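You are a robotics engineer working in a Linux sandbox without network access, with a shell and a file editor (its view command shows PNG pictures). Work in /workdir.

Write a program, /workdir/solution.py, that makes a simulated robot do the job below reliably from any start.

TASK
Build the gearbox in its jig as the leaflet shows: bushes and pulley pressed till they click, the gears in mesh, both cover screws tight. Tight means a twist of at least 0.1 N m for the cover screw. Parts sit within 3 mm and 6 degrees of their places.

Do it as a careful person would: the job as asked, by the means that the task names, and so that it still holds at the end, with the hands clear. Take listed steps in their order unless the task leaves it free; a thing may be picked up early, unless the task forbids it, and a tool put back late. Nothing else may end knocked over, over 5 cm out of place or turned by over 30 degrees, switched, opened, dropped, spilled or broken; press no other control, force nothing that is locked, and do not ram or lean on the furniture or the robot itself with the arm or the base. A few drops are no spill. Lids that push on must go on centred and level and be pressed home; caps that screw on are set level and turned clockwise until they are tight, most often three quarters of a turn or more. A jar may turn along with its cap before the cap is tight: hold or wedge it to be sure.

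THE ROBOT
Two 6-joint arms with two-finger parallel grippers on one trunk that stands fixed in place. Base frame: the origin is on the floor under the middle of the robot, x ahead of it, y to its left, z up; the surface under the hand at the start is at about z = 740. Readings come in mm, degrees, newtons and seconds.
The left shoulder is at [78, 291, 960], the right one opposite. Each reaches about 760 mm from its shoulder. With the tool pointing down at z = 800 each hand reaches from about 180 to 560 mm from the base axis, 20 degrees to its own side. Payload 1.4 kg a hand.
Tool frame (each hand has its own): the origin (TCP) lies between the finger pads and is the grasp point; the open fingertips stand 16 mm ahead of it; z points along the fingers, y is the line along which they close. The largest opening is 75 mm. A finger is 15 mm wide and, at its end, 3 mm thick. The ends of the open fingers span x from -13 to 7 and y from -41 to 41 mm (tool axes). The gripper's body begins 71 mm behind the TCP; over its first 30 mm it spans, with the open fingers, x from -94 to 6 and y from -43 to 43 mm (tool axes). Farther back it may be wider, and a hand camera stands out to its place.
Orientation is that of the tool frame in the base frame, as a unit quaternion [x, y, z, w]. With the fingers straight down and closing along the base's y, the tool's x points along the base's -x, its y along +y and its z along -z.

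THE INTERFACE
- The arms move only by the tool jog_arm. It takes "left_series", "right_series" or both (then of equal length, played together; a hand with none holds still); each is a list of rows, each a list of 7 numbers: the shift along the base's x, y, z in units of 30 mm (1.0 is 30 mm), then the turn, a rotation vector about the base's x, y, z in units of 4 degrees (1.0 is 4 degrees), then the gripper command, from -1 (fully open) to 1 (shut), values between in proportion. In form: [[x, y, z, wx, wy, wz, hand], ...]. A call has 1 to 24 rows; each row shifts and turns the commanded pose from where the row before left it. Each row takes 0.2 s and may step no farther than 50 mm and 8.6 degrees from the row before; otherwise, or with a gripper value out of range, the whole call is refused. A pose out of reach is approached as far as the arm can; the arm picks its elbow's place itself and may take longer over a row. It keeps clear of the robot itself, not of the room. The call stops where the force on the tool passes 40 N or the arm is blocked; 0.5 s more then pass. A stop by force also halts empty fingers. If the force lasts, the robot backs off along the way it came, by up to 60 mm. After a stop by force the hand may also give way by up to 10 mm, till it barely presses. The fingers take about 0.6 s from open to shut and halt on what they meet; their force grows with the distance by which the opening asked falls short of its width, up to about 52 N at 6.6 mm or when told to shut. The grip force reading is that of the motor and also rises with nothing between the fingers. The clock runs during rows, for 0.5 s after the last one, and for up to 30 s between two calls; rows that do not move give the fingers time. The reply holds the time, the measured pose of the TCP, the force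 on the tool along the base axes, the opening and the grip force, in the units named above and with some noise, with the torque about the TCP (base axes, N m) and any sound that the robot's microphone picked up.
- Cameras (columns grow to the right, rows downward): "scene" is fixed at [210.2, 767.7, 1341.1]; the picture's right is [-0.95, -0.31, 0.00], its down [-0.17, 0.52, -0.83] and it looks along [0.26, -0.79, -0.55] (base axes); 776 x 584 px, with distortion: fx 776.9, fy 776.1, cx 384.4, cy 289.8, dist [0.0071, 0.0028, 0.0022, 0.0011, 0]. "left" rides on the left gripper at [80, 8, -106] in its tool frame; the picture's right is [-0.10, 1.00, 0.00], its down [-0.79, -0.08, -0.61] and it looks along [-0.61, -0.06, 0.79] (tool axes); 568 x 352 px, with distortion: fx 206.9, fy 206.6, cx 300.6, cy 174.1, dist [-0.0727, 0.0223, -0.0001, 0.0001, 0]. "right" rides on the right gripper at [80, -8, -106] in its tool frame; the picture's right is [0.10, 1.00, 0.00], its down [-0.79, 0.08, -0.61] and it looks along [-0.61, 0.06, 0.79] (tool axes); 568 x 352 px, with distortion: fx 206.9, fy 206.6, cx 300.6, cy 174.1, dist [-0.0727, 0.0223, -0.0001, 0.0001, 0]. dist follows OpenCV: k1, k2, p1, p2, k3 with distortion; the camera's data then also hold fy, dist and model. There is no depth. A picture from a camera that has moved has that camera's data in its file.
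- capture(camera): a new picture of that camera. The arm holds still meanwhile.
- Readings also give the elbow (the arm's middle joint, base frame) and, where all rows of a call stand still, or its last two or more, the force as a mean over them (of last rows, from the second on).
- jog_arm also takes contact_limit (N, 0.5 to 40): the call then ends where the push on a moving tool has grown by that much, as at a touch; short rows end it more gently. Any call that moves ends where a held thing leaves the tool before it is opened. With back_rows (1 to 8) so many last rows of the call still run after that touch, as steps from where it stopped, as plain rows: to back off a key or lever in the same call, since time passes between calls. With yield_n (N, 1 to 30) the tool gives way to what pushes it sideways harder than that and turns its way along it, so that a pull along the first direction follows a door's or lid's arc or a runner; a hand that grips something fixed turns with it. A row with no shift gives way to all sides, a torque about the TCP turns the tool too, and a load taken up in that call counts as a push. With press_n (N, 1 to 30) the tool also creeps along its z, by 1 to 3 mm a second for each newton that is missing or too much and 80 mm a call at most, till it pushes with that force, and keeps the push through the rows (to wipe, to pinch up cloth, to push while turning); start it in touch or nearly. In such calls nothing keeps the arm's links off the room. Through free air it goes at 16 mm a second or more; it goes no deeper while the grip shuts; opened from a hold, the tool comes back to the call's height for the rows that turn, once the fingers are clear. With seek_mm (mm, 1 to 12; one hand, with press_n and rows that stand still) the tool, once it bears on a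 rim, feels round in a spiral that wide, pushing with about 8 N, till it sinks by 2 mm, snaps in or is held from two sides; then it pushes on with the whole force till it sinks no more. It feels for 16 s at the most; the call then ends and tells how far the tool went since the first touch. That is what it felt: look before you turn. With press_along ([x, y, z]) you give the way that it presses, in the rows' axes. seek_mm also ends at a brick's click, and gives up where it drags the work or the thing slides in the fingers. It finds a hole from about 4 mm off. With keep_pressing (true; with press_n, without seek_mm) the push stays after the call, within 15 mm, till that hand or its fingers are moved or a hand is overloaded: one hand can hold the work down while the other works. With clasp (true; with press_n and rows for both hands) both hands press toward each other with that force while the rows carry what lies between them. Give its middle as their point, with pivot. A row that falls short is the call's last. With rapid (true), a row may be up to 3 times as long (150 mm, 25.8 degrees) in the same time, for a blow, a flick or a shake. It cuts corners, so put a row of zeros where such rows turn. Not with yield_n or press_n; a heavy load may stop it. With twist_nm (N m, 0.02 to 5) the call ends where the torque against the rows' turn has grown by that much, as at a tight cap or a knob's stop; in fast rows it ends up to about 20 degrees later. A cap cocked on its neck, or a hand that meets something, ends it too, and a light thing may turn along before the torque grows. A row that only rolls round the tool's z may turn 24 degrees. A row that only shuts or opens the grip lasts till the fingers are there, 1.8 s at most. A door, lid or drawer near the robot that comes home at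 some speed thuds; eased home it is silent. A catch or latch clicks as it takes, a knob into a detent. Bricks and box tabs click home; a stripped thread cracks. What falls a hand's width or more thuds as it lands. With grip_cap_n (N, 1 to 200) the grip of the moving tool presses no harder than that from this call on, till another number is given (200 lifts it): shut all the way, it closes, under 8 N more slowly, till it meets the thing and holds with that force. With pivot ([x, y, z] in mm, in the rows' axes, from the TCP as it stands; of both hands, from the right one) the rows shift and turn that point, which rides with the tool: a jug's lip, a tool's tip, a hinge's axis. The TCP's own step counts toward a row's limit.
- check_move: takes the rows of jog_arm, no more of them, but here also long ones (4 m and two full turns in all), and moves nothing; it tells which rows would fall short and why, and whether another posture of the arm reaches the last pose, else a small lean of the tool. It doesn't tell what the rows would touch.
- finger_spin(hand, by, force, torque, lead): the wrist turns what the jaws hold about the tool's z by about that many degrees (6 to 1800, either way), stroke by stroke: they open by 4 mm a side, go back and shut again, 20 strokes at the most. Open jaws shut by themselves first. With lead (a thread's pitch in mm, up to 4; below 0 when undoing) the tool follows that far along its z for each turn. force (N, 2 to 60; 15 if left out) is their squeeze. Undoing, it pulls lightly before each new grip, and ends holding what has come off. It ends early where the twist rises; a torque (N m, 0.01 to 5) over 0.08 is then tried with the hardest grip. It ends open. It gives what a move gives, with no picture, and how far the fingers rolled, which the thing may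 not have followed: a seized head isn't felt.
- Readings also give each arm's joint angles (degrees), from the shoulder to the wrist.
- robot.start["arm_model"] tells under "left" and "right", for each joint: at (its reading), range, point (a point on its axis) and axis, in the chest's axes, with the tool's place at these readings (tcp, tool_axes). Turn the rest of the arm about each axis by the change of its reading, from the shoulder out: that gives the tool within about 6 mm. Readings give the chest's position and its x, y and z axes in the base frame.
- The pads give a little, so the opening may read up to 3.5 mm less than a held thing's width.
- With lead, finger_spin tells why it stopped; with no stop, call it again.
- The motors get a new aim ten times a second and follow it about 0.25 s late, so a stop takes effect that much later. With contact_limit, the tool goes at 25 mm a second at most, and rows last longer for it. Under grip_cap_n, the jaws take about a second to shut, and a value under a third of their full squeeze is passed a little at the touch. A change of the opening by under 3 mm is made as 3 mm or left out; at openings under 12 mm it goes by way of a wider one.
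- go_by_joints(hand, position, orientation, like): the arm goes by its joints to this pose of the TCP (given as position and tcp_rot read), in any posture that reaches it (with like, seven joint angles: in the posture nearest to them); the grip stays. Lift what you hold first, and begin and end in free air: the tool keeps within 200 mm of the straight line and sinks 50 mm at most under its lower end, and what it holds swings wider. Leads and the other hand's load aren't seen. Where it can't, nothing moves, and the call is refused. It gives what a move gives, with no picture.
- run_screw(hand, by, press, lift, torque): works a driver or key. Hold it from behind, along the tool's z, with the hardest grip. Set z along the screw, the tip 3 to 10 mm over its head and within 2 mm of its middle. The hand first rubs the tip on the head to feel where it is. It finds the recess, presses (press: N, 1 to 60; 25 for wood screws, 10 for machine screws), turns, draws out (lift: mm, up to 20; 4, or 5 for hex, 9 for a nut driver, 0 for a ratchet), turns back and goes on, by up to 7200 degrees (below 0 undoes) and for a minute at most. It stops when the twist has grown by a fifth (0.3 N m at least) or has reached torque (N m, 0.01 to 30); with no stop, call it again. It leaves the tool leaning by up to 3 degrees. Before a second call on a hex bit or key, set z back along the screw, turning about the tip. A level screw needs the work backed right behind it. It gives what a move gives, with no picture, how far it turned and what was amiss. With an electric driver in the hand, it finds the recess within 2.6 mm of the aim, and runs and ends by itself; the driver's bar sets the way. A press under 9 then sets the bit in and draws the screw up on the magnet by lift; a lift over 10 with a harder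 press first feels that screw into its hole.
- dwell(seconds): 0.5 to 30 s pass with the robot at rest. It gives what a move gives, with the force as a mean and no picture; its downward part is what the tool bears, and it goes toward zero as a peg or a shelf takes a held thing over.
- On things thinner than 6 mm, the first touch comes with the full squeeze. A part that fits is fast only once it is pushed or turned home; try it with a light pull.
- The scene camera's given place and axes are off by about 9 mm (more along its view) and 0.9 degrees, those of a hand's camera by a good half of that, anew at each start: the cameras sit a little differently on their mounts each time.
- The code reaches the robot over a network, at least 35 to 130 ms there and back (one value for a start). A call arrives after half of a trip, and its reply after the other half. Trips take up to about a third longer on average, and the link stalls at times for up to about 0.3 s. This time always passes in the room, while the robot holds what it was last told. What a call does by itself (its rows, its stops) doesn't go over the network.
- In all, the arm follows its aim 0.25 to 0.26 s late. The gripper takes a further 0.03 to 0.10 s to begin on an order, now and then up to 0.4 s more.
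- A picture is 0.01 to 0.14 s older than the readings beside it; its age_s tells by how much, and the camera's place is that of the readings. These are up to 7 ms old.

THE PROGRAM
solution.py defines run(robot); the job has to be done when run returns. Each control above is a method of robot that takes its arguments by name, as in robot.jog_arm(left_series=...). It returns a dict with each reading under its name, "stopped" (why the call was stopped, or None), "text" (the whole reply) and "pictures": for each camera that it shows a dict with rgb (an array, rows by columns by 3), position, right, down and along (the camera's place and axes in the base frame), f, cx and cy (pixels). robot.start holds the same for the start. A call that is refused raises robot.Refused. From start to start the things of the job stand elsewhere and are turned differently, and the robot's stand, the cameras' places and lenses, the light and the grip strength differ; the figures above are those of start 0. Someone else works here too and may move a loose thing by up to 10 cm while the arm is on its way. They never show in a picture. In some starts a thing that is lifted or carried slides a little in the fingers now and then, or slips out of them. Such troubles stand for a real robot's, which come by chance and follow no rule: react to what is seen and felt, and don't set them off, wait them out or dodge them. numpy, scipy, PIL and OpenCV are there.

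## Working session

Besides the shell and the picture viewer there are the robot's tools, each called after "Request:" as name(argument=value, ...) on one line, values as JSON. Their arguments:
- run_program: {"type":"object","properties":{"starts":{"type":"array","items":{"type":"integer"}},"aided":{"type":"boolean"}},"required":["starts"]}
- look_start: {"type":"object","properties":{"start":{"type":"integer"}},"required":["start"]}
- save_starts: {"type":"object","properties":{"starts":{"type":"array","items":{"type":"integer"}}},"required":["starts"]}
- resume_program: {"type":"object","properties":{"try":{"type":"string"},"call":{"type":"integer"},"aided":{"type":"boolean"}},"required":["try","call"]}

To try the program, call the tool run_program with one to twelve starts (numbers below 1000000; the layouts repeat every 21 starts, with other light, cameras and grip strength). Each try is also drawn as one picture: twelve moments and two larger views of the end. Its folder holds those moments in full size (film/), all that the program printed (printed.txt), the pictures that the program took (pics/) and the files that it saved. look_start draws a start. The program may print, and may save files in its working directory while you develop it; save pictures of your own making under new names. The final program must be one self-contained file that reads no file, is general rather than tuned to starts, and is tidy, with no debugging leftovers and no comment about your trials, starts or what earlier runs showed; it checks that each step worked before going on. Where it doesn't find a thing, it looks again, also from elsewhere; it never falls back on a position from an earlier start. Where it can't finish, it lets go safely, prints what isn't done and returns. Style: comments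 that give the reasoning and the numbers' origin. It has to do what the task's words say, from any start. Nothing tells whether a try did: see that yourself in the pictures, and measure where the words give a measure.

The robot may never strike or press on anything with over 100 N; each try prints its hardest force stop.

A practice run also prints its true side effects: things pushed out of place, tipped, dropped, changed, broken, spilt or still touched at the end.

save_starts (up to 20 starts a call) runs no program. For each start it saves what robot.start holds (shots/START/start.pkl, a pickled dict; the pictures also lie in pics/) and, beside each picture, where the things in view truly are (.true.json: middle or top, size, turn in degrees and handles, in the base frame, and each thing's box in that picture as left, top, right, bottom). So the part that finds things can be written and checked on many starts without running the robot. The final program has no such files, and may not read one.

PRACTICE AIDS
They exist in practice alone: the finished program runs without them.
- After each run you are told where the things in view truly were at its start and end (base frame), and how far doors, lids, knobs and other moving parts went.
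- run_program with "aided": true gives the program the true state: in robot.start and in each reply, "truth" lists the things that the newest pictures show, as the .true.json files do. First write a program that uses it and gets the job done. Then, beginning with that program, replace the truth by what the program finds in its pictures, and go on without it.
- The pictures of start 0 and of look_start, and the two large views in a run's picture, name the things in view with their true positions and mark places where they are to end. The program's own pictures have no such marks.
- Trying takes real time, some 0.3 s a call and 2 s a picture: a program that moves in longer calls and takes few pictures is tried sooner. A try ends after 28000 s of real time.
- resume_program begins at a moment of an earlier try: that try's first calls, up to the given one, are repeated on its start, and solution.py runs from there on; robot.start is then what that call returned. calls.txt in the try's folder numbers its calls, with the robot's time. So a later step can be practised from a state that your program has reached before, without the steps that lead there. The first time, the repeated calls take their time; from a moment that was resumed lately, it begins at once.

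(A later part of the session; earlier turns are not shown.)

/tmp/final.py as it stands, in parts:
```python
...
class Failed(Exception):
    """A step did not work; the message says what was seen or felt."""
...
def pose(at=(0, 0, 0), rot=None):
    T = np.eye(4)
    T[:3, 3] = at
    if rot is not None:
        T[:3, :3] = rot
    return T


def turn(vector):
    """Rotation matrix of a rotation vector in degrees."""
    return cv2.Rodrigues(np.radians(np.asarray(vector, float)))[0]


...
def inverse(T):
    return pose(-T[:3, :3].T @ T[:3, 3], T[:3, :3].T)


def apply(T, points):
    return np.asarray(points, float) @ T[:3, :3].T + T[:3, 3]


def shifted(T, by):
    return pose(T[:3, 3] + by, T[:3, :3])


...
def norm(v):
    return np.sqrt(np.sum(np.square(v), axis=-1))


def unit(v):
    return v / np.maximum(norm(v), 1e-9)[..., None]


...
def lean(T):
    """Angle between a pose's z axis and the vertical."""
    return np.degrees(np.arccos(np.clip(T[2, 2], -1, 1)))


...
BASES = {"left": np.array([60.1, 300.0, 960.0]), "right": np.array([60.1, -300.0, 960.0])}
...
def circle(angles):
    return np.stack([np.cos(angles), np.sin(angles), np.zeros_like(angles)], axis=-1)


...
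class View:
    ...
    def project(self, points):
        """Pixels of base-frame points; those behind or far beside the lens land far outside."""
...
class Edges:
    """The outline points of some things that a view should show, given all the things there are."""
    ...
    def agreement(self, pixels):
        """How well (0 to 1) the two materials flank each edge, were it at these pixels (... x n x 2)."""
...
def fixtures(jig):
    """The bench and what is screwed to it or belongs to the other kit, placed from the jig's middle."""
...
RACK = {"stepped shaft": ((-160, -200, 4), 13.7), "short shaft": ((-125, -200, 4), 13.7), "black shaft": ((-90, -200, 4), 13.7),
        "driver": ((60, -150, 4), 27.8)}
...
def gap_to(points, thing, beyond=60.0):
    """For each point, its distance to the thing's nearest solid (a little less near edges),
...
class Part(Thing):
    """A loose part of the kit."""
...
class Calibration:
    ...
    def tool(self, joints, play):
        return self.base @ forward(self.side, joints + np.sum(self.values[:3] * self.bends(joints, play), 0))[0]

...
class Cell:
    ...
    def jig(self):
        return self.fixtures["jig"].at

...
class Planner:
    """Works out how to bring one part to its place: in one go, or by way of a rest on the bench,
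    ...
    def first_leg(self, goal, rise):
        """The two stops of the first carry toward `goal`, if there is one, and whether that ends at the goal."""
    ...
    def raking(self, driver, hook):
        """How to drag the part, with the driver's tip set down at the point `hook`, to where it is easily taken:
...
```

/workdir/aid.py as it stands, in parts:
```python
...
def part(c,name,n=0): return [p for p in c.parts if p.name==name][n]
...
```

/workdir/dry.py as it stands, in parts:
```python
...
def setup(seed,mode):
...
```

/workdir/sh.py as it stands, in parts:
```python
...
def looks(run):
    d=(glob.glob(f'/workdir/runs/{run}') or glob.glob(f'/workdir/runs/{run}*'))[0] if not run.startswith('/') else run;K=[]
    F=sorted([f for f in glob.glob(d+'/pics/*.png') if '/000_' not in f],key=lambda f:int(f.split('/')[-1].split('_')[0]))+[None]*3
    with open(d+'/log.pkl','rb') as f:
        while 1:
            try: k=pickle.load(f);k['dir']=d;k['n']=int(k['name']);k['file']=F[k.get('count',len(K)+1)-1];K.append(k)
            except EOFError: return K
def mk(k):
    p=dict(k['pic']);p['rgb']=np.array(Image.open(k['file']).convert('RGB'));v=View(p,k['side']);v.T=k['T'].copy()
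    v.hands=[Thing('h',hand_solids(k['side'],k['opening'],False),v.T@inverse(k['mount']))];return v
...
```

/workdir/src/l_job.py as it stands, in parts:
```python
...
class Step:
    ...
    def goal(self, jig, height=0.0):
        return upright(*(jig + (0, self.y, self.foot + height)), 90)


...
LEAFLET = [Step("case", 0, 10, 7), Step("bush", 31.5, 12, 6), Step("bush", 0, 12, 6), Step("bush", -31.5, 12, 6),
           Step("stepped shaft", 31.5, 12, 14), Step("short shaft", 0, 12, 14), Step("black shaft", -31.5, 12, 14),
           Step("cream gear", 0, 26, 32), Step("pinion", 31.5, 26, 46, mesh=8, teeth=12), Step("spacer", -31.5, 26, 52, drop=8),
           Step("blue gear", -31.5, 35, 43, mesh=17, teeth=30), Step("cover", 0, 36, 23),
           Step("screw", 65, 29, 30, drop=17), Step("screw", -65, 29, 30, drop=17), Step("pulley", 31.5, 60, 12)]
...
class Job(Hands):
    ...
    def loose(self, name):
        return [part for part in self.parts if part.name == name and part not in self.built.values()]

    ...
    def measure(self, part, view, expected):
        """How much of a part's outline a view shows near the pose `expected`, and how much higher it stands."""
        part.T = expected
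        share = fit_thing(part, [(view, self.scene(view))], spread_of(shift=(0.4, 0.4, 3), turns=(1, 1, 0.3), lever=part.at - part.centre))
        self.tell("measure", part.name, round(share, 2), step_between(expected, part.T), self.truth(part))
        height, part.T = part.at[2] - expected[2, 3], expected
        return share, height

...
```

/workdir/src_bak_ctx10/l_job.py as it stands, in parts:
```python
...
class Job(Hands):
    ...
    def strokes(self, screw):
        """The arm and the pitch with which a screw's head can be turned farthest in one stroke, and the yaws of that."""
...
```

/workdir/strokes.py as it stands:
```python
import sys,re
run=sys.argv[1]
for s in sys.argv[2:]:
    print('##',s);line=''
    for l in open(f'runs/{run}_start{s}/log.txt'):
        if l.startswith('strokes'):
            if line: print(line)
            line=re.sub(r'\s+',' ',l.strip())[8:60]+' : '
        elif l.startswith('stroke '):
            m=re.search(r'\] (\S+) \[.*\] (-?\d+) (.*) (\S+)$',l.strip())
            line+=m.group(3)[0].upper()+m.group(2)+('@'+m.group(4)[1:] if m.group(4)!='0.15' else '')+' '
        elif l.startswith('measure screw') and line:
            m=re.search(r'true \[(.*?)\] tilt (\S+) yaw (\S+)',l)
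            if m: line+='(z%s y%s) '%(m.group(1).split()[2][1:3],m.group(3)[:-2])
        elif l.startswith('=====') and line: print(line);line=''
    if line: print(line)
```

```bash
cd /workdir; cat pl4.py; cat dry.py | cut -c1-260; sed -n 12,66p src/f_world.py | cut -c1-200
```

```text
"""which screw axes can be taken, early (all parts lying) or late (gearbox standing)"""
import sys;from dry import *
for seed in range(int(sys.argv[1]),21,2):
    j=setup(seed,'real')
    for p in j.loose('screw'):
        c=p.centre;keep=p.T;row=''
        earlier=LEAFLET[:12];then=[t for t in j.things if t.name not in {o.name for o in earlier}]+[Part(o.name,o.goal(j.jig)) for o in earlier]
        for y in range(0,360,20):
            p.T=lying(*(c-16.7*circle(np.radians(y)))[:2],y)
            row+='.' if Planner(j,p,then).cost_to_take()<np.inf else 'e' if Planner(j,p).cost_to_take()<np.inf else 'X'
        p.T=keep;print(seed,(c-j.jig)[:2].round(),[int(norm((c-b)[:2])) for b in BASES.values()],row,flush=True)
"""dry.py seed0 seed1 [real|rand]: kinematic dry run of the job (no pictures); real = the 21 layouts, rand = random layouts"""
import sys,time;sys.path.insert(0,'/workdir/src')
from dev_run import *
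from devlib import layout
class Bot:
    class Refused(Exception): pass
    def __init__(s):
        s.T={k:forward(k,np.array([15. if k=='left' else -15,0,95,72,0,0]))[0] for k in SIDES};s.o=dict(left=75,right=75);s.t=0;s.n=0;s.start=s.rep();s.width=9.2;s.short=0
    def rep(s,txt=''):
        r=dict(stopped=None,text=txt)
        for k in SIDES: r.update({k+'_position':s.T[k][:3,3],k+'_tcp_rot':Rotation.from_matrix(s.T[k][:3,:3]).as_quat(),k+'_opening':s.o[k],k+'_force':[0,0,0],k+'_ft_torque':[0,0,0]})
        return r
    def jog_arm(s,**k):
        side='left' if 'left_series' in k else 'right';rows=np.array(k[side+'_series']);assert len(rows)<=24;s.t+=.2*len(rows)+.6;s.n+=1
        for r in rows:
            T=nudged(s.T[side],r[:6]*[30,30,30,4,4,4])
            if joints_for(side,T)[1]<-.3: s.short+=1;return s.rep('out of reach')
            s.T[side]=T
        s.o[side]=max(37.5*(1-rows[-1,6]),s.width if rows[-1,6]==1 else 0);return s.rep('heard: snap')
class Dry(Job):
    truth=lambda s,p:''
    describe=Dev.describe
    def tell(s,*a):
        if a[0]=='=====': s.out.append('%s %s%s'%(a[1][:3],a[2][0],a[2].split()[2][1:])+('!%s'%a[2].split('room')[1][:3] if float(a[2].split('room')[1].split()[0])<3 else ''))
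        elif a[0] in('FAILED','LOST'): s.out.append('<<%s>>'%a[1])
        elif a[0] in('entry','back out'): s.out[-1]+='^' if a[0]=='entry' else '~'
        elif a[0]=='early': s.out.append('EARLY' if a[3] else 'NOEARLY')
        elif a[0]=='strokes': s.out.append('[%s%d/%d]'%(a[2][0],a[3],a[4][0]-a[4][1]))
        elif a[0]=='===== rake': s.out.append('RAKE %s %d'%(a[1],norm(a[2])))
        if s.verbose: print(*a)
    def look(s,arm): arm.place(arm.calibration.tool(arm.joints,arm.play));return True
    def locate(s,*a): pass
    def check_hold(s,arm): pass
    def confirm(s,*a): pass
    def measure(s,part,view,e): part.T=e;return 1,0
    def survey(s): pass
    def take(s,part,stop): s.robot.width=stop.grip.width;super().take(part,stop);s.robot.width=9.2 if 0 else stop.grip.width
    def run_down(s,screw,seat):
        screw.T=seat;arm,at,yaws=s.reach_for(screw,True);s.robot.width=9.2
        s.stroke(arm,[at(3,yaws[0])]+[at(3,y) for y in yaws],0,.1);arm.line(at(20,yaws[0]),30)
    def tighten(s,screw,seat):
        arm,at,yaws=s.reach_for(screw,False)
        s.stroke(arm,[at(.3,yaws[0])]+[at(0,y) for y in yaws],0,.1);arm.line(at(12,yaws[0]),30)
    def persist(s,work,*a):
        try: return work(*a)
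        except Failed as t:
            s.tell('FAILED','%s @%s'%(t,[tuple((p.centre-s.jig)[:2].round().astype(int).tolist()) for p in s.loose(a[0].name)]));raise
Arm.DRAG=Arm.DRAG*0;Arm.push=lambda *a,**k:0;Arm.bias=lambda s,j:0*j
def setup(seed,mode):
    g=np.random.default_rng(seed);j=Dry(Bot());j.out=[''];j.verbose=0
    jig,parts=layout(seed%21);j.fixtures=fx=fixtures(jig)
    for p in parts:
        if p.name=='screw':
            c=p.centre
            for _ in range(50):
                y=g.uniform(0,360);p.T=lying(*(c-16.7*circle(np.radians(y)))[:2],y)
                if min(gap_to(apply(p.T,p.skin),o).min() for o in [*parts,*fx.values()] if o is not p and o.name not in('bench','leaflet'))>3: break
    if mode=='rand':
        pool={}
        for n in range(21):
            jg,ps=layout(n)
            for p in ps: pool.setdefault(p.name if p.name in('case','cover') else 'x' if p.name!='driver' else 'd',[]).append((p.centre[:2]-jg,heading(p.T[:3,0])))
        done=[p for p in parts if p.name in RACK]
        for p in sorted(parts,key=lambda p:-p.reach):
            if p.name in RACK: continue
            while 1:
                P=pool.get(p.name,pool['x']);c,y=P[g.integers(len(P))];c=c+jig+g.normal(0,12,2);y=y+g.normal(0,8) if p.reach>60 else g.uniform(0,360)
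                p.T=lying(*(c-16.7*circle(np.radians(y))[:2]),y) if p.name=='screw' else upright(*c,TABLE,y);sk=apply(p.T,p.skin)
                if min(norm(c-b[:2]) for b in BASES.values())<690 and c[0]>283 and sk[:,0].min()>jig[0]-238 and c[0]<jig[0]+132 and c[1]>jig[1]-290 and min(gap_to(sk,o).min() for o in done)>15 and min(gap_to(sk,fx[k]).min() for k in('jig','rack','holder','othe
            done.append(p)
    j.parts=parts
    x=max([g.uniform(115,165)]+[(apply(p.T,p.skin)[:,0].max()-jig[0]+15) for p in parts if -250<p.at[1]-jig[1]<190])
    fx['leaflet']=Thing('leaflet',[sheet(-1,-215,215)],upright(jig[0]+x,jig[1]-25,TABLE,0))
    for arm in j.arms.values():
        c=arm.calibration;c.values[0]+=g.normal(0,1,6)*[.4,.6,.6,2.5,1.5,2];c.values[3,:3]+=g.normal(0,1,3)*[3,2.5,4]+[3.5*c.values[0,3],0,0];c.values[4,:3]+=g.normal(0,1,3)*[3,3.5,5];arm.note(j.robot.start)
    return j
if __name__=='__main__':
  for seed in range(int(sys.argv[1]),int(sys.argv[2])):
    j=setup(seed,sys.argv[3]);j.verbose=len(sys.argv)>4;t=time.process_time()
    import io,contextlib
    with contextlib.redirect_stdout(sys.stdout if j.verbose else io.StringIO()): j.build()
    print(seed,'L%d'%(seed%21),'OK' if len(j.built)==15 else 'FAIL','|'.join(j.out),'t%.0f short%d cpu%.0f'%(j.robot.t,j.robot.short,time.process_time()-t),flush=True)
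    for a in (-1, 1):
        plate.append(box((-18, 18), (a * 72.3, a * 84.5), (10, 17), BROWN, 0.2))
        for b in (-1, 1):
            plate.append(box((a * 29.8, a * 42), (b * 44, b * 66.1), (10, 17), BROWN, 0.2))
            plate.append(Round(10, 11.7, 3.3, BLACK, at=(a * 40, b * 87)))
    solids = {
        "bench": [box((-238, 500), (-900, 315), (-30, 0), GREEN)],
        "jig": plate,
        "rack": [box((-174.8, -5.2), (-216.8, -183.2), (0, 17.7), BROWN), box((-190, 10), (-210, -190), (0, 4), UNKNOWN)],
        "holder": [box((43.1, 76.9), (-166.9, -133.1), (0, 31.8), BROWN), box((50, 70), (-181, -119), (0, 4), UNKNOWN)],
        "other kit": [box((-175, -45), (-330, -294), (0, 52), UNKNOWN), box((-175, -45), (-398, -362), (0, 46), UNKNOWN),
                      box((-164, -108), (-322, -302), (50, 130), UNKNOWN), box((-75, -53), (-348, -276), (50, 112), UNKNOWN),
                      box((-165, -55), (-390, -370), (40, 106), UNKNOWN), box((-2, 32), (-390, -327), (0, 11), UNKNOWN),
                      box((5, 25), (-368, -348), (0, 85), UNKNOWN), box((-200, 40), (-720, -405), (0, 44), UNKNOWN),
                      sheet(105, -750, -315)],
        "leaflet": [sheet(95, -300, 270)],          # all the room that it may take, till it has been seen
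    }
    return {name: Thing(name, parts, upright(*jig, TABLE)) for name, parts in solids.items()}


def case_solids():
    ends = [box((s * 58, s * 72), (-29.5, 29.5), (0, 26), BLACK, 2.7) for s in (-1, 1)]
    sides = [box((-72, 72), (s * 25.5, s * 29.5), (0, 26), BLACK, 2.7) for s in (-1, 1)]
    return ends + sides + [box((-60, 60), (-26, 26), (0, 8), BLACK)]


SHAPES = {
    "case": case_solids,
    "cover": lambda: [box((-72, 72), (-29.5, 29.5), (0, 23), GLASS, 2.7)],
    "bush": lambda: [Round(0, 5.5, 5.9, BRASS), Round(5.5, 14, 7.05, BRASS, bevel=0.3)],
    "stepped shaft": lambda: [Round(0, 48, 4, STEEL), Round(48, 60, 3, STEEL)],
    "short shaft": lambda: [Round(0, 46, 4, STEEL)],
    "black shaft": lambda: [Round(0, 66, 4, BLACK)],
    "cream gear": lambda: [Round(0, 7.8, 23.55, CREAM), Round(7.8, 26, 10.2, CREAM)],
    "pinion": lambda: [Round(0, 8.3, 10.3, BRASS), Round(8.3, 26, 6.7, BRASS)],
    "spacer": lambda: [Round(0, 9, 7, RED, bevel=0.3)],
    "blue gear": lambda: [Round(0, 7, 23.55, BLUE), Round(7, 17, 8.1, BLUE)],
    "screw": lambda: [Round(0, 30, 2.4, STEEL), Round(30, 33.3, 4.8, STEEL, bevel=0.8)],
    "pulley": lambda: [Round(0, 2.5, 16, RED), Round(2.5, 7, 15, RED, 12), Round(7, 11.5, 12, RED, 15), Round(11.5, 14, 16, RED)],
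    "driver": lambda: [Round(0, 5, 0.8, STEEL, 2.9), Round(5, 47.5, 2.9, STEEL), Round(47.5, 52, 8, RED, 11.7), Round(52, 62, 11.7, RED, 10.7),
                       Round(62, 72, 10.7, RED, 14), Round(72, 98, 14, RED), Round(98, 107.5, 14, RED, 10)],
}

# What stands in the rack and the holder: its place from the jig's middle, and the depth of its hole.
RACK = {"stepped shaft": ((-160, -200, 4), 13.7), "short shaft": ((-125, -200, 4), 13.7), "black shaft": ((-90, -200, 4), 13.7),
        "driver": ((60, -150, 4), 27.8)}

# Masses in kg from volume and material; the other parts are too light to matter.
MASSES = {"case": 0.14, "cover": 0.11, "driver": 0.04, "pinion": 0.03, "black shaft": 0.025, "stepped shaft": 0.02, "short shaft": 0.02}

# Cross-sections of a finger in the tool frame, measured in pictures from the other hand: z, the x of
# its front and back edges, and how far the inner and the outer face lie from the pad at these edges.
FINGER = ((16, 4.4, -5.3, 0.15, 2.5, 0.15, 1.7), (13.5, 7.2, -8.3, -0.1, 2.3, -0.1, 1.9), (-11, 7.2, -32.5, 0.5, 6.3, 1.3, 3.8),
          (-34, 7.5, -55, 2.5, 14.6, 3.2, 6.2), (-58, 8, -80, 3, 23, 4, 18))
```

```bash
cd /workdir; cat > mc_move.py <<'EOF'
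"""mc_move.py 0|1 K: a part is moved by 50..100 mm just before its step; can it still be brought?"""
import sys,pickle;from dry import *
K=int(sys.argv[2]);names=sys.argv[3].split(',') if len(sys.argv)>3 else None;bad=[]
for seed in range(int(sys.argv[1]),21,2):
    j=setup(seed,'real');g=np.random.default_rng(seed+100);row=[]
    for step in LEAFLET:
        p=min(j.loose(step.name),key=lambda part: norm(part.at - step.goal(j.jig)[:3, 3]));keep=p.T
        if step.name not in RACK and (not names or step.name in names):
            s=step.name[:3]+':'
            for k in range(K):
                for _ in range(200):
                    p.T=shifted(keep,g.uniform(45,100)*circle(g.uniform(0,6.283)));sk=apply(p.T,p.skin)
                    if min(gap_to(sk,o).min() for o in j.things if o is not p and o.name!='bench')>8 and sk[:,0].min()>j.jig[0]-238 and sk[:,1].max()<j.jig[1]+315 and min(norm((p.centre-b)[:2]) for b in BASES.values())<690: break
                pl=Planner(j,p)
                if pl.first_leg(step.goal(j.jig,step.drop),step.rise)[0]: s+='.';continue
                try:
                    if step.name=='screw': raise Failed('')
                    pl.raking(next(o for o in j.parts if o.name=='driver'),p.at);s+='r'
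                except Failed: s+='X';bad.append((seed,LEAFLET.index(step),p.T))
            row.append(s)
        p.T=step.goal(j.jig);j.built[step]=p
    print(seed,*row,flush=True)
    pickle.dump(bad,open('bad%s.pkl'%sys.argv[1],'wb'))
EOF
export OMP_NUM_THREADS=1; (timeout 3000 python3 mc_move.py 0 4 > mc0.txt 2>&1 &); (timeout 3000 python3 mc_move.py 1 4 > mc1.txt 2>&1 &); 
f() { grep -vE "^(hover|back out)" runs/035_start$1/log.txt | grep -B$3 -A$4 -m1 -E "$2" | cut -c1-170; echo ------; }; f 15 "^LOST the screw" 26 2; f 10 "^FAILED the bush did" 22 12; f 20 "^LOST the screw" 9 2
```

```text
measure screw 0.12 [-0.   0.  -1.1 -0.1  0.1  0. ] true [484. -77. 744.] tilt 84 yaw -38.0 | err [56.  52.  58.8] lean 0.1
measure screw 0.21 [-0.  -0.   0.3 -0.4  0.2  0. ] true [484. -77. 744.] tilt 84 yaw -38.0 | err [56.  52.1 63.1] lean 0.4
measure screw 0.13 [-0.  -0.  -0.3  0.  -0.  -0. ] true [484. -77. 744.] tilt 84 yaw -38.0 | err [56.  52.  65.6] lean 0.0
measure screw 0.17 [-0.1 -0.1 -0.2  0.  -0.   0. ] true [484. -77. 744.] tilt 84 yaw -38.0 | err [55.9 51.9 68.7] lean 0.1
measure screw 0.13 [-0.  -0.1 -0.1 -0.2  0.1 -0. ] true [484. -77. 744.] tilt 84 yaw -38.0 | err [56.  52.  71.8] lean 0.2
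measure screw 0.24 [ 0.   0.1 -1.2  0.   0.1  0. ] true [484. -77. 744.] tilt 84 yaw -38.0 | err [56.  52.1 73.7] lean 0.1
measure screw 0.02 [-0.  0. -0. -0. -0.  0.] true [484. -77. 744.] tilt 84 yaw -38.0 | err [56.  52.  47.8] lean 0.0
measure screw 0.0 [-0.  0. -0. -0. -0.  0.] true [484. -77. 744.] tilt 84 yaw -38.0 | err [56.  52.  50.8] lean 0.0
measure screw 0.0 [-0.  0. -0. -0. -0.  0.] true [484. -77. 744.] tilt 84 yaw -38.0 | err [56.  52.  53.8] lean 0.0
measure screw 0.0 [-0.  0. -0. -0. -0.  0.] true [484. -77. 744.] tilt 84 yaw -38.0 | err [56.  52.  56.8] lean 0.0
measure screw 0.06 [0.  0.  2.4 0.  0.1 0. ] true [484. -77. 744.] tilt 84 yaw -38.0 | err [56.  52.  62.3] lean 0.1
measure screw 0.05 [-0.   0.  -0.5  0.  -0.  -0. ] true [484. -77. 744.] tilt 84 yaw -38.0 | err [56.  52.  62.4] lean 0.0
measure screw 0.11 [-0.  -0.  -0.7  0.   0.   0. ] true [484. -77. 744.] tilt 84 yaw -38.0 | err [56.  52.  65.2] lean 0.0
measure screw 0.15 [-0.   0.1 -0.7 -0.1 -0.   0. ] true [484. -77. 744.] tilt 84 yaw -38.0 | err [56.  52.1 68.1] lean 0.1
measure screw 0.12 [-0.   0.  -0.9 -0.  -0.   0. ] true [484. -77. 744.] tilt 84 yaw -38.0 | err [56.  52.  70.9] lean 0.0
measure screw 0.09 [-0.  -0.  -0.1 -0.   0.1 -0. ] true [484. -77. 744.] tilt 84 yaw -38.0 | err [56.  52.  74.7] lean 0.1
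measure screw 0.15 [ 0.   0.   0.5 -0.   0.1  0. ] true [484. -77. 744.] tilt 84 yaw -38.0 | err [56.  52.  48.4] lean 0.1
measure screw 0.13 [ 0.   0.1 -0.3 -0.  -0.  -0. ] true [484. -77. 744.] tilt 84 yaw -38.0 | err [56.  52.1 50.6] lean 0.0
measure screw 0.19 [ 0.   0.1  1.5  0.2 -0.   0. ] true [484. -77. 744.] tilt 84 yaw -38.0 | err [56.  52.  55.4] lean 0.2
measure screw 0.18 [ 0.1  0.1 -0.4 -0.2  0.  -0. ] true [484. -77. 744.] tilt 84 yaw -38.0 | err [56.1 52.1 56.5] lean 0.2
measure screw 0.24 [-0.   0.  -0.8  0.1 -0.1 -0. ] true [484. -77. 744.] tilt 84 yaw -38.0 | err [56.  52.  59.1] lean 0.1
measure screw 0.22 [ 0.   0.1  0.4 -0.1  0.1  0. ] true [484. -77. 744.] tilt 84 yaw -38.0 | err [56.1 52.1 63.2] lean 0.1
measure screw 0.17 [ 0.1  0.1  0.3  0.3 -0.1 -0. ] true [484. -77. 744.] tilt 84 yaw -38.0 | err [56.  52.  66.1] lean 0.3
measure screw 0.1 [-0.  -0.  -0.6  0.1 -0.1 -0. ] true [484. -77. 744.] tilt 84 yaw -38.0 | err [56.  52.  68.2] lean 0.1
measure screw 0.16 [ 0.  -0.   1.2  0.1 -0.1  0. ] true [484. -77. 744.] tilt 84 yaw -38.0 | err [56. 52. 73.] lean 0.1
measure screw 0.18 [-0.1 -0.1 -0.1  0.2 -0.  -0. ] true [484. -77. 744.] tilt 84 yaw -38.0 | err [55.9 51.9 74.7] lean 0.2
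LOST the screw is not in its place #780 t1183 cpu81
found again screw [529.5 -22.5 740. ] true [484. -77. 744.] tilt 84 yaw -38.0 | err [ 0.8  0.4 -0.3] lean 85.0
===== screw r y49 p25 at[462. -88. 758.] room6.3 least0.2 -> r y59 p25 at[362. 105. 758.] room6.3 least0.2 #803 t1222 cpu89
------
slid? 0.31 [ 0.5  0.1 -0.6  0.   6.  -0. ]
in hand bush 0.47 [ 0.5  0.   0.3  0.   0.  -0. ] 13.4 true [592. -77. 772.] tilt 1 yaw -179.0 | err [-2.3 -1.  -1.5] lean 0.1
slid? 0.42 [ -1.3   0.1   1.3  -0.  -16.    0. ]
try 0 [-0.4 -0.1] [0.5 0.9 3.9]
  pushed [0.2 0.9 3.1] [-1.2 -0.6  3. ]
  pushed [-0.1  1.1  1.9] [ 0.  -1.4  7. ]
down 3.7 [-1.3 -0.3  0.5]
on top [ 2.3  1.9  2.   0.4 -0.8  0.1] [0.5 0.3 0.5]
press 24 [-2.7  4.8 -7.3  0.4  0.   0.7] [-1.2  0.6  0.3] []
  !! 143 stopped in row 13 (right hand): the arm was blocked (hand on something outside); the commanded pose is now the
press 32 [ 4.6 13.4 -4.6  2.2 -2.5  1.3] [-3.1 -2.1  4.2] []
on top [-1.9 -7.7 -6.4 -1.   0.5 -1. ] [ 0.8 -0.7  1.2]
  !! 152 stopped in row 12 (right hand): the arm was blocked (hand on something outside); the commanded pose is now the
press 30 [  4.   -8.  -12.6  -1.5  -0.5  -1.3] [-4.5 -3.   4.6] []
  !! 153 stopped in row 9 (right hand): the arm was blocked (hand on something outside); the commanded pose is now the 
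press 36 [  5.9  -9.5 -16.9  -2.6   0.2  -1.4] [-4.6 -2.4  3.2] []
look right 616 757 [ 0.1 -2.1  0.1 -0.1 -0.1 -0.3] False 616
on top [-2.2  6.9 -0.2  1.1 -0.1  0.9] [1.3 2.2 0.2]
  !! 162 stopped in row 11 (right hand): the arm was blocked (hand on something outside); the commanded pose is now the
press 36 [ -9.9   8.  -16.2   1.9   1.2   1.4] [-4.  -2.3  2.6] []
  !! 163 stopped in row 9 (right hand): the arm was blocked (hand on something outside); the commanded pose is now the 
press 36 [  2.8  13.1 -16.6   2.1  -0.2   1.4] [-1.9 -0.6  3.5] []
FAILED the bush did not click #164 t283 cpu36
===== bush r y19 p25 at[ 592. -118.  776.] room6.4 least0.4 -> r y20 p25 at[ 592. -118.  776.] room6.4 least0.4 #166 t286 cpu37
locate bush 0.66 [ 1.3  0.8  0.3  0.   0.  -0. ] 467
locate bush 0.72 [ 0.3 -0.   0.2 -0.  -0.   0. ] 503
at grasp [-1.   0.  -0.7  0.4  0.2 -0.1]
opening 13.4 14.1
in hand bush 0.56 [-0.3  0.4 -0.2 -0.   0.   0. ] 13.4 true [589. -79. 780.] tilt 0 yaw -167.0 | err [ 2.1  0.7 -0.9] lean 0.2
in hand bush 0.56 [-0.   0.5 -0.4 -0.1  0.   0.1] 13.4 true [585. -79. 777.] tilt 1 yaw -167.0 | err [ 1.9 -0.1 -0.9] lean 0.6
in hand bush 0.56 [-0.3  0.3 -0.3 -0.   0.   0. ] 13.4 true [588. -78. 771.] tilt 0 yaw -168.0 | err [ 2.1 -0.  -0.7] lean 0.1
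try 0 [-0.4 -0.1] [1.7 0.8 4. ]
  pushed [ 1.2  0.5 -0.1] [1.2 1.6 1.9]
down -0.0 [-0.6 -1.7 -0.9]
on top [ 1.2  0.1 -1.8  0.1 -0.3 -0.1] [1.2 1.8 1.6]
------
stroke [-0.8  0.1 -0.7] 9.2 [ 0.3  0.3 -0.5  0.8 -0.4  0.1] 22 twist 0.15
measure screw 0.64 [-0.  -0.1  0.4  0.5 -0.1  0. ] true [590.  55. 786.] tilt 0 yaw -43.0 | err [-0.  -0.3  0. ] lean 0.5
===== screw r y-41 p40 at[ 652. -288.  756.] room6.2 least1.5 -> r y59 p40 at[374. 177. 756.] room6.2 least0.2 #778 t1253 cpu81
locate screw 0.68 [-0.4 -1.2 -0.   0.  -0.   0.5] 0
look right 0 63 [0. 0. 0. 0. 0. 0.] False 38
locate screw 0.78 [ 1.2 -0.8  1.1  0.  -0.   0.2] 0
locate screw 0.84 [-0.7  0.5 -0.8 -0.   0.   1.5] 59
at grasp [ 0.2  0.4 -0.4  0.1 -0.1  0. ]
opening 9.2 4.8
LOST the screw is not between the fingers #787 t1274 cpu82
found again screw [ 658.5 -281.   740. ] true [ 657. -289.  744.] tilt 84 yaw -158.0 | err [ 0.9 -0.4 -0.3] lean 85.0
===== screw r y-17 p40 at[ 645. -282.  756.] room6.2 least0.4 -> r y59 p40 at[374. 177. 756.] room6.2 least0.2 #795 t1284 cpu87
------
```

```bash
cd /workdir; grep -vE "^(back out|measure screw 0\.[0-3])" runs/035_start15/log.txt | grep -B32 -m1 -E "^LOST the screw" | cut -c1-170; for s in 2 7 20 8 13 9 11 16 17 3 10 15; do awk '/^=====/{p=$2} /^down/&&(p=="bush"||p=="pulley"){printf "%s%s ", substr(p,1,1),$2}' runs/035_start$s/log.txt; echo -n "| "; done; echo; for s in 2 7 20 8 13 9 11 16 17 3 10 15; do awk '/^=====/{p=$2} /^try/{n[p]++} END{printf "%d/%d/%d/%d ", n["bush"],n["screw"],n["pulley"],n["cover"]}' runs/035_start$s/log.txt; done; cat mc0.txt mc1.txt
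```

```text
locate screw 0.81 [-0.3 -1.  -0.   0.  -0.   0. ] 249
locate screw 0.65 [-0.   0.1  0.1 -0.   0.   0.5] 215
at grasp [-0.1  0.2 -0.5  0.3  0.3  0.2]
opening 9.4 9.6
in hand screw 0.64 [ 0.6 -0.2  0.3  0.   0.1 -0. ] 9.4 true [366. 171. 763.] tilt 84 yaw 171.0 | err [-0.5 -0.3  0. ] lean 84.8
in hand screw 0.58 [-0.6  0.3 -0.3 -0.1 -0.1  0.1] 9.4 true [548. -29. 826.] tilt 21 yaw 135.0 | err [-5.5  3.9  1. ] lean 0.3
in hand screw 0.57 [-0.7  0.2 -0.5 -0.1 -0.1  0.1] 9.4 true [544. -27. 817.] tilt 20 yaw 135.0 | err [-5.4  4.   1.3] lean 0.5
hover [-0.1 -0.3  0.7 -0.2 -0.   0.1]
try 0 [-0.3  0.2] [ 1.6 -1.8 13.2]
  pushed [ 2.  -1.7 13.3] [-0.4  1.   2.5]
  pushed [ 2.  -1.5 13. ] [0.2 0.  3. ]
try 1 [-1.4  0.8] [ 0.6 -0.2 12.9]
  pushed [ 0.4 -0.3 13. ] [-1.4  0.7  1.2]
  pushed [ 0.8 -0.7 13.3] [ 1.1 -0.7  2.2]
try 2 [ 0.7 -0.4] [ 1.2 -1.5 13.7]
  pushed [ 2.  -1.7 13.2] [-1.3  0.4  0.9]
  pushed [ 2.3 -1.6 13. ] [ 0.3 -1.2  1.8]
try 3 [-2.4  1.4] [-1.1  0.1 13.4]
  pushed [-0.8  0.1 13. ] [-1.4 -0.1  1.2]
  pushed [-0.9 -0.  12.9] [0.  0.4 1.8]
in hand screw 0.59 [-0.6  0.2 -0.3 -0.  -0.1  0. ] 9.4 true [544. -28. 819.] tilt 20 yaw 135.0 | err [-5.   3.8  1.3] lean 0.1
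hover [ 1.2 -1.1  1.9 -0.3 -0.2  0.2]
try 4 [0.1 1.3] [ 1.7 -0.1 13.1]
  pushed [ 2.2 -0.3 12.7] [-1.7  1.7  1.5]
  pushed [ 2.5 -0.4 12.7] [-1.1  0.5  2.9]
try 5 [-1.1 -0.7] [ 0.7 -0.9 13. ]
  pushed [ 1.6 -1.5 13. ] [-1.3  0.5  0.8]
  pushed [ 1.7 -1.2 12.8] [0.  1.7 0.9]
try 6 [ 1.8 -1. ] [ 3.4 -3.1 12.7]
  pushed [ 4.3 -3.7 12.2] [-1.2  0.9  1.6]
  pushed [ 1.8 -2.8  5. ] [-0.8 -0.7  0.4]
down 2.4 [0.6 0.  0.3]
LOST the screw is not in its place #780 t1183 cpu81
| b1.1 b1.2 b1.0 p1.9 | b2.0 b1.5 b1.5 p1.9 | b1.3 b1.8 b0.4 p2.2 | b1.4 b1.0 b1.0 p1.4 | b1.3 b1.6 b3.2 p1.7 | b2.1 b2.0 b1.4 p1.7 | b3.6 b0.5 b0.9 p1.8 | b1.0 b1.2 b1.6 p1.6 | b1.3 b1.2 b1.5 p1.6 | b3.7 b-0.0 b1.1 b2.2 p1.6 | b1.9 b1.4 b1.9 p2.1 | 
0/0/0/0 3/2/2/1 3/2/1/1 3/3/1/1 3/2/1/1 3/3/1/1 3/2/1/1 6/2/2/1 3/2/1/1 3/5/1/1 7/11/1/3 5/12/2/1 
```

```bash
cd /workdir; sed -n 1,20p runs/035_start10/log.txt | cut -c1-120 | grep -E "jig|pinion|bush|cover|blue"; grep -E "^(in hand|=====|look)" runs/035_start10/log.txt | sed -n 1,75p | sed -E 's/true \[.*\| //; s/room[0-9.]+ least[0-9.]+//g' | cut -c1-110; cat mc0.txt mc1.txt
```

```text
jig [ 595.5 -148.   740. ] 453 575 #0 t0 cpu1
look right 369 442 [ 23.2 -50.3  -7.7  -3.1   5.1   0.7] True 369
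look right 454 528 [-2.   0.3 -0.3 -0.  -0.  -0. ] False 454
look right 445 495 [ 1.2  1.7 -0.1  0.   0.5 -0.1] False 445
look right 598 633 [ 0.  -1.5 -0.7 -0.4 -0.3  0.1] False 598
look right 358 361 [-2.7 -2.4  0.2  0.2  0.1  0.1] False 358
look right 588 604 [ 4.4 -0.5 -0.8 -0.1 -0.1 -0.4] False 588
look right 0 521 [0. 0. 0. 0. 0. 0.] True 24
look right 579 617 [-5.5 -1.5  0.   0.1  0.1  0. ] True 579
look left 436 476 [ 13.3 -31.2   3.5   1.6   1.5  -1.1] True 436
look left 486 526 [-1.3  0.  -1.5 -0.4 -0.   0.1] False 486
look left 487 523 [ 1.3  0.2 -1.6  0.1 -0.2 -0.1] False 487
look left 198 232 [-1.5  0.2 -0.5  0.1  0.1  0. ] False 198
look right 351 380 [-0.1  1.4 -1.5  0.1  0.1  0. ] False 351
look right 357 411 [-1.   5.9  1.1 -0.4  0.1  0.2] True 357
look right 259 307 [-0.2  1.7 -0.   0.   0.1  0.1] False 259
look right 456 495 [ 1.6  0.8  2.2 -0.2  0.  -0.1] False 456
look right 274 337 [-1.3  3.8  0.3  0.1  0.   0.2] False 274
look right 285 323 [ 1.3  2.6  0.5  0.3 -0.1 -0. ] False 285
look right 338 425 [-2.   0.6  0.1  0.1  0.1  0. ] False 338
===== case r y97 p35 at[466.   7. 767.]  -> r y90 p35 at[ 596. -153.  777.]  #67 t123 cpu31
in hand case 0.66 [ 0.   0.8 -0.2 -0.1  0.7 -0.1] 58.8 err [-2.9  1.5 -0.5] lean 2.2
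look right 168 217 [-1.8  0.3 -0.4  0.1  0.   0. ] False 168
in hand case 0.78 [-0.   0.7 -0.5  0.1  0.8 -0.5] 58.8 err [ 0.6 -0.3 -0. ] lean 0.3
look right 210 235 [-2.1 -0.2 -0.5 -0.   0.1  0.1] False 210
in hand case 0.62 [ 0.1  0.8 -0.5 -0.2  0.7 -0.3] 58.8 err [ 0.2  0.2 -0.9] lean 0.4
===== bush l y-23 p45 at[676.   4. 762.]  -> l y-10 p45 at[ 589. -115.  774.]  #95 t173 cpu33
===== bush r y31 p45 at[604.  24. 762.]  -> r y9 p45 at[ 589. -118.  774.]  #106 t194 cpu34
look right 359 445 [ 3.2 -0.1  0.3 -0.1 -0.1 -0. ] False 359
look right 178 229 [ 3.5 -1.5  1.2 -0.1 -0.1  0.2] True 178
look right 0 218 [0. 0. 0. 0. 0. 0.] True 132
look right 330 356 [ 2.2 -2.5  1.  -0.5 -0.2  0.2] True 330
look right 204 268 [ 1.9 -1.2  0.2 -0.1 -0.   0.1] False 204
in hand bush 0.73 [-0.8  0.3 -0.5 -0.   0.2  0. ] 13.4 err [-1.4 -1.8 -0.8] lean 0.9
in hand bush 0.34 [ 0.5  0.1  0.2 -0.   0.   0. ] 13.4 err [-2.6 -0.7 -1.6] lean 0.4
in hand bush 0.47 [ 0.5  0.   0.3  0.   0.  -0. ] 13.4 err [-2.3 -1.  -1.5] lean 0.1
look right 616 757 [ 0.1 -2.1  0.1 -0.1 -0.1 -0.3] False 616
===== bush r y19 p25 at[ 592. -118.  776.]  -> r y20 p25 at[ 592. -118.  776.]  #166 t286 cpu37
in hand bush 0.56 [-0.3  0.4 -0.2 -0.   0.   0. ] 13.4 err [ 2.1  0.7 -0.9] lean 0.2
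in hand bush 0.56 [-0.   0.5 -0.4 -0.1  0.   0.1] 13.4 err [ 1.9 -0.1 -0.9] lean 0.6
in hand bush 0.56 [-0.3  0.3 -0.3 -0.   0.   0. ] 13.4 err [ 2.1 -0.  -0.7] lean 0.1
===== bush r y6 p25 at[ 409. -277.  764.]  -> r y20 p25 at[ 592. -149.  776.]  #198 t324 cpu39
look right 230 368 [-2.3  0.6 -0.5 -0.1 -0.1 -0. ] True 230
in hand bush 0.8 [-0.3  0.3 -0.3 -0.1  0.   0. ] 13.3 err [-0.5 -0.4  0. ] lean 0.2
in hand bush 0.66 [-0.4  0.3 -0.4 -0.1 -0.   0. ] 13.3 err [-0.5 -0.   0.7] lean 0.6
in hand bush 0.56 [-0.5  0.1 -0.3 -0.  -0.1  0. ] 13.3 err [ 0.7 -0.9  0.8] lean 0.2
===== bush r y49 p25 at[376. -51. 764.]  -> r y20 p25 at[ 592. -181.  776.]  #230 t364 cpu40
in hand bush 0.82 [-0.2  0.2 -0.  -0.1  0.   0. ] 13.4 err [-1.3 -1.   0.3] lean 0.3
in hand bush 0.67 [-0.2  0.1 -0.1 -0.  -0.1  0. ] 13.4 err [-0.8 -1.3  1.1] lean 0.3
in hand bush 0.7 [-0.2  0.  -0.  -0.  -0.   0. ] 13.4 err [-1.2 -0.8  1.3] lean 0.2
===== stepped shaft r y0 p30 at[ 431. -348.  792.]  -> r y20 p30 at[ 591. -118.  800.]  #280 t424 cpu41
look right 424 523 [ 0.2  1.4 -0.6 -0.1  0.1  0.1] False 424
in hand stepped shaft 0.56 [-0.8  0.7 -0.3 -0.2 -0.3  0.2] 6.4 err [-0.1 -0.4  1.4] lean 0.4
in hand stepped shaft 0.51 [ 0.   0.3 -0.2 -0.1  0.1  0.1] 6.4 err [ 0.  -0.5  0.7] lean 0.1
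in hand stepped shaft 0.58 [-0.4  0.6 -0.2 -0.2 -0.1  0.1] 6.4 err [-0.4 -0.5  0.8] lean 0.3
===== short shaft r y0 p25 at[ 467. -348.  790.]  -> r y20 p25 at[ 592. -149.  798.]  #306 t456 cpu43
in hand short shaft 0.87 [ 0.   0.8  0.  -0.3 -0.2  0.1] 6.4 err [-0.3 -0.   0.3] lean 0.4
in hand short shaft 0.89 [-0.7  0.9 -0.5 -0.3 -0.2  0.1] 6.4 err [0.5 0.  0.7] lean 0.8
in hand short shaft 0.87 [-0.1  0.9 -0.3 -0.3 -0.   0.1] 6.4 err [ 0.2 -0.5  0.8] lean 0.2
===== black shaft r y0 p25 at[ 502. -348.  794.]  -> r y20 p25 at[ 592. -181.  802.]  #331 t488 cpu44
in hand black shaft 0.76 [-0.2  1.1 -0.3 -0.3 -0.2  0.2] 7.0 err [0.1 0.2 0.9] lean 0.1
in hand black shaft 0.58 [ 0.8  0.9 -0.  -0.1  0.1  0.1] 7.0 err [-0.8 -0.5  0.2] lean 0.3
in hand black shaft 0.35 [ 0.5  0.7  0.1 -0.1 -0.   0.1] 7.0 err [-0.4 -0.5 -0.4] lean 0.3
===== cream gear r y13 p25 at[ 428. -220.  768.]  -> r y0 p25 at[ 592. -148.  794.]  #356 t517 cpu46
in hand cream gear 0.62 [ 0.1  0.7 -0.3 -0.1  0.1  0.1] 19.5 err [-0.2 -0.4  0.4] lean 0.6
in hand cream gear 0.64 [ 0.4  0.7 -0.2 -0.1  0.2  0.1] 19.5 err [ 0.2 -0.5  0.6] lean 0.3
in hand cream gear 0.65 [ 0.2  0.8  0.  -0.1 -0.   0.1] 19.5 err [-0.1 -0.4 -0.1] lean 0.2
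===== pinion r y16 p35 at[ 686. -185.  768.]  -> r y9 p35 at[ 590. -117.  794.]  #383 t550 cpu48
look right 0 63 [0. 0. 0. 0. 0. 0.] False 14
look right 194 265 [-4.2 -1.2 -0.   0.   0.4 -0.1] True 194
look right 379 429 [-4.9 -1.5 -0.1  0.2  0.1  0.3] True 379
look right 345 382 [-5.4 -1.9 -0.1  0.2  0.1  0.3] True 345
===== pinion r y36 p40 at[ 684. -187.  767.]  -> r y9 p40 at[ 590. -118.  794.]  #398 t569 cpu50
look right 215 326 [-1.4 -1.9  0.5 -0.   0.2 -0.2] True 215
look right 355 438 [-1.6 -0.5  0.3  0.  -0.   0. ] False 355
look right 364 495 [-1.4 -0.5  0.9 -0.  -0.   0. ] False 364
0 cas:.... bus:.... bus:.... bus:.... cre:.... pin:.... spa:.... blu:.... cov:.... scr:.... scr:.X.X pul:....
```

```bash
cd /workdir
grep -n "def level_edges_match" -A16 src/e_vision.py; grep -n "def seek_thing" -A24 src/e_vision.py; python3 - <<'EOF'
from sh import *
K=looks('035_start15');print([(k['n'],k['held']) for k in K if 720<k['n']<790])
EOF
```

```text
255:def level_edges_match(thing, view, scene, T, higher):
256-    """How well (0 to 1) a view shows the level edges of a thing, were it so much `higher` than the pose T."""
257-    thing.T = shifted(T, higher * UP)
258-    edges = Edges(view, [thing], scene, 1.0)
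259-    if not len(edges):
260-        return 0.0
261-    level = np.sum(unit(view.project(edges.points + UP) - edges.pixels) * edges.normals, axis=1) ** 2
262-    found, weight = edges.measure(2)
263-    return level @ (edges.agreement(edges.pixels) + weight * (norm(found - edges.pixels) < 1)) / 2 / max(level.sum(), 5)
264-
265-
266-def spread_of(R=np.eye(3), shift=(0, 0, 0), turns=(0, 0, 0), lever=(0, 0, 0)):
267-    """Covariance of a nudge whose standard deviations are given along the axes R. The turns are
268-    about a point from which `lever` leads to the pose's origin."""
269-    axes = np.kron(np.eye(2), R[:3, :3])
270-    axes[:3, 3:] = np.radians(np.cross(R[:3, :3].T, lever)).T
271-    return axes @ np.diag(np.maximum(np.r_[shift, turns], 0.01) ** 2) @ axes.T
216:def seek_thing(thing, sightings, shifts, turns=(0,), axis=UP):
217-    """Move a thing by that of the shifts, and that of the turns about `axis`, at which its outline
218-    is best flanked by the right colours."""
219-    start, middle, best = thing.T, apply(thing.T, thing.middle), -np.inf
220-    for angle in turns:
221-        thing.T = pose(middle, turn(angle * axis)) @ shifted(start, -middle)
222-        score = -1e-3 * norm(shifts)
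223-        for view, scene in sightings:
224-            edges = Edges(view, [thing], scene, 1.5 if thing.reach < 40 else 5)
225-            if len(edges) > 3:
226-                score += edges.agreement(edges.pixels + np.einsum("nij,kj->kni", view.slopes(edges.points), shifts)).sum(1)
227-        if score.max() > best:
228-            best, found = score.max(), shifted(thing.T, shifts[score.argmax()])
229-    thing.T = found
230-
231-
232-def fit_thing(thing, sightings, spread, prior=None):
233-    """Move a thing till its outline matches in all sightings, each a view and the things it shows.
234-
235-    It is expected at `prior`, or else where it is now, with the covariance `spread`. Gives the share
236-    of the outline that matches."""
237-    prior, stiffness = thing.T if prior is None else prior, np.linalg.inv(spread)
238-    for reach in searches(4):
239-        measured = []
240-        for view, scene in sightings:
[(721, 'screw'), (749, 'screw'), (773, None), (776, None), (778, None), (780, None), (781, None), (783, None), (785, None), (788, None)]
```

```bash
cd /workdir; cat > t_swivel.py <<'EOF'
from sh import *
import sys
def ends(thing,view,scene,T):
    thing.T=T;edges=Edges(view,[thing],scene,1.0)
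    if not len(edges): return 0.,0.
    level=np.sum(unit(view.project(edges.points+T[:3,2])-edges.pixels)*edges.normals,axis=1)**2
    level=level*(apply(inverse(T),edges.points)[:,2]<10)
    found,weight=edges.measure(2);ok=(edges.agreement(edges.pixels)+weight*(norm(found-edges.pixels)<1))/2
    return level@ok/max(level.sum(),4),ok.mean()
for run in sys.argv[1:]:
    for k in looks(run):
        if k['held']!='screw': continue
        v=mk(k);parts=[Part(n,T) for n,T in k['parts']];tool=v.hands[0].T
        s=min((p for p in parts if p.name=='screw'),key=lambda p:norm(p.centre-tool[:3,3]))
        if lean(s.T)>20: continue
        scene=parts+list(fixtures(k['jig'][:2]).values())+v.hands;T0=s.T;head=apply(T0,(0,0,31.5))
        tr=[t for t in k['truth'] if t['name']=='cover screw' and t['centre'][2]>790]
        A=np.arange(-32,33,2);R=np.array([ends(s,v,scene,pose(head,turn(a*tool[:3,1]))@shifted(T0,-head)) for a in A])
        print(run[:3],run[9:],k['n'],'tilt',[t['tilt'] for t in tr],''.join('%d'%np.clip(r*10,0,9) for r in R[:,0]),''.join('%d'%np.clip(r*10,0,9) for r in R[:,1]),A[R.sum(1).argmax()])
EOF
OMP_NUM_THREADS=1 python3 t_swivel.py 035_start15 033_start15 035_start7 035_start8 035_start10 035_start16 035_start3 035_start20 035_start13 | cut -c1-130 | awk '{k=$1$2; c[k]++} c[k]<=7'; cat mc0.txt mc1.txt
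```

```text
035 15 496 tilt [5] 122222210123356566555555555443211 222222222222222222222222222221111 0
035 15 498 tilt [5] 122222232213223333343443333332211 222222222222222222222222222222222 10
035 15 719 tilt [21] 011126774322222112211211111111122 222223333333333332222222222222222 -20
035 15 721 tilt [20] 111123211012223332222222222322220 333333333333333333233332222222222 -22
035 15 749 tilt [20] 121125554211011001000000000101111 122223333233333322222222222222222 -18
035 15 834 tilt [2] 011121225778733332221221222224777 111122222222222222222222222222222 -10
035 15 836 tilt [2] 010111236655411111111211122111345 112222222222222222222222222222222 -16
033 15 430 tilt [28] 222244333422223222211111122233223 333344444433333333333333333333333 -22
033 15 432 tilt [28] 223344332110011111111111111110101 333444444333333333333333333333333 -24
033 15 462 tilt [29] 212445443222111000000000000011223 334444444443333333333333333333333 -22
033 15 493 tilt [29] 223344443211111111111111111111112 334444444443333333333333333333333 -22
033 15 523 tilt [29] 224333442234332333222322233333333 333334443344333333333333343333333 -20
033 15 599 tilt [3] 212121213222344444444444444443222 222333333333333333333333333333333 -6
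033 15 601 tilt [3] 222221113311112222111111111111112 222233333333333333333333333333333 -16
035 7 489 tilt [2] 123456321111111111111111111111110 001111111111111111111111111100000 -22
035 7 491 tilt [2] 122343323222234332222222221223222 111112222222222222222111111111111 -4
035 7 810 tilt [1] 444432267666566554443444565666775 222221122222222222222222222222222 28
035 7 812 tilt [1] 201211144553334433333333344433554 222222222222222222222222222222222 -12
035 8 410 tilt [1] 211111111100000111111112111000011 111111111111111112222222212111222 14
035 8 412 tilt [2] 211211111101111111211122122111001 111111111111111111211122222122212 18
035 8 600 tilt [1] 211111111112112344422111111123443 222211111112222222222222222222222 2
035 8 602 tilt [1] 222211110011111112222222222222111 222211221111222222222222222222222 -28
035 10 643 tilt [2] 110122222232233322222223233322334 222222222222222222222223333333333 32
035 10 645 tilt [2] 211111012222223111111122221111122 222222222222222222222222222232233 30
035 10 913 tilt [3] 124444335766543232222222222455544 222222222222222222222222222333333 -14
035 10 915 tilt [3] 313554422332100011011000100011122 112222111111111111111111111111111 -24
035 10 942 tilt [2] 322345546665222222111111222122444 111112222222111111111111111111111 -14
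035 10 971 tilt [2] 222345545554321100000010111233442 111222212221111111111111111111111 -14
035 16 579 tilt [3] 100133221001101222322332221110011 222222222222222222222222222222222 -22
035 16 581 tilt [3] 111001111000222111111111111210000 222222222222222222222212222222222 -4
035 16 843 tilt [6] 222100000000000000000000000111112 000000000000000000111111122223333 32
035 16 845 tilt [6] 133330000000000000000000001233111 000000000000000000000000000111111 24
035 3 399 tilt [2] 111100011221122223333333333222111 111111111111111112222222222333333 20
035 3 401 tilt [2] 111100001111111122222222222111111 111111111111111112222222222223333 18
035 3 555 tilt [4] 000110000011232222344444444443223 111111111111111111111111111111111 22
035 3 557 tilt [4] 000000001132555444443333333333333 222222222222222221121121222222222 -4
035 20 532 tilt [2] 001100000000000000000000000000000 233333333333333333333333333333333 -28
035 20 534 tilt [1] 000100000001111222222222222222111 233333333223223333322222333223322 16
035 20 833 tilt [1] 122322555410000000001100000000256 111111222221111222222222222222222 32
035 20 835 tilt [1] 112101101000000000000000000001010 111111112112111112222222222222222 -28
035 13 454 tilt [3] 000000000011111100000000000000112 222222222222222212222222222211211 32
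035 13 456 tilt [2] 222110000122100001111111100000012 222222222222222222222222222222222 -12
035 13 649 tilt [5] 122111111233222333321111112333232 111111111111111111111111111111111 -2
035 13 651 tilt [4] 111110000001022334444444444443332 111111111111111111111111222222222 20
0 cas:.... bus:.... bus:.... bus:.... cre:.... pin:.... spa:.... blu:.... cov:.... scr:.... scr:.X.X pul:....
2 cas:.... bus:.... bus:.r.. bus:.... cre:.... pin:.... spa:.... blu:.... cov:.r.X scr:.... scr:.... pul:....
4 cas:.... bus:.... bus:.... bus:.... cre:.... pin:.... spa:.... blu:.... cov:.... scr:.... scr:.... pul:....
6 cas:.... bus:.... bus:.... bus:.... cre:.... pin:.... spa:.... blu:.... cov:.... scr:.... scr:.... pul:....
1 cas:.... bus:.... bus:.... bus:.... cre:.... pin:.rrr spa:.... blu:.... cov:.... scr:.... scr:.... pul:....
3 cas:.... bus:.... bus:.r.r bus:.... cre:.... pin:.... spa:.... blu:.... cov:.... scr:.... scr:.X.. pul:....
```

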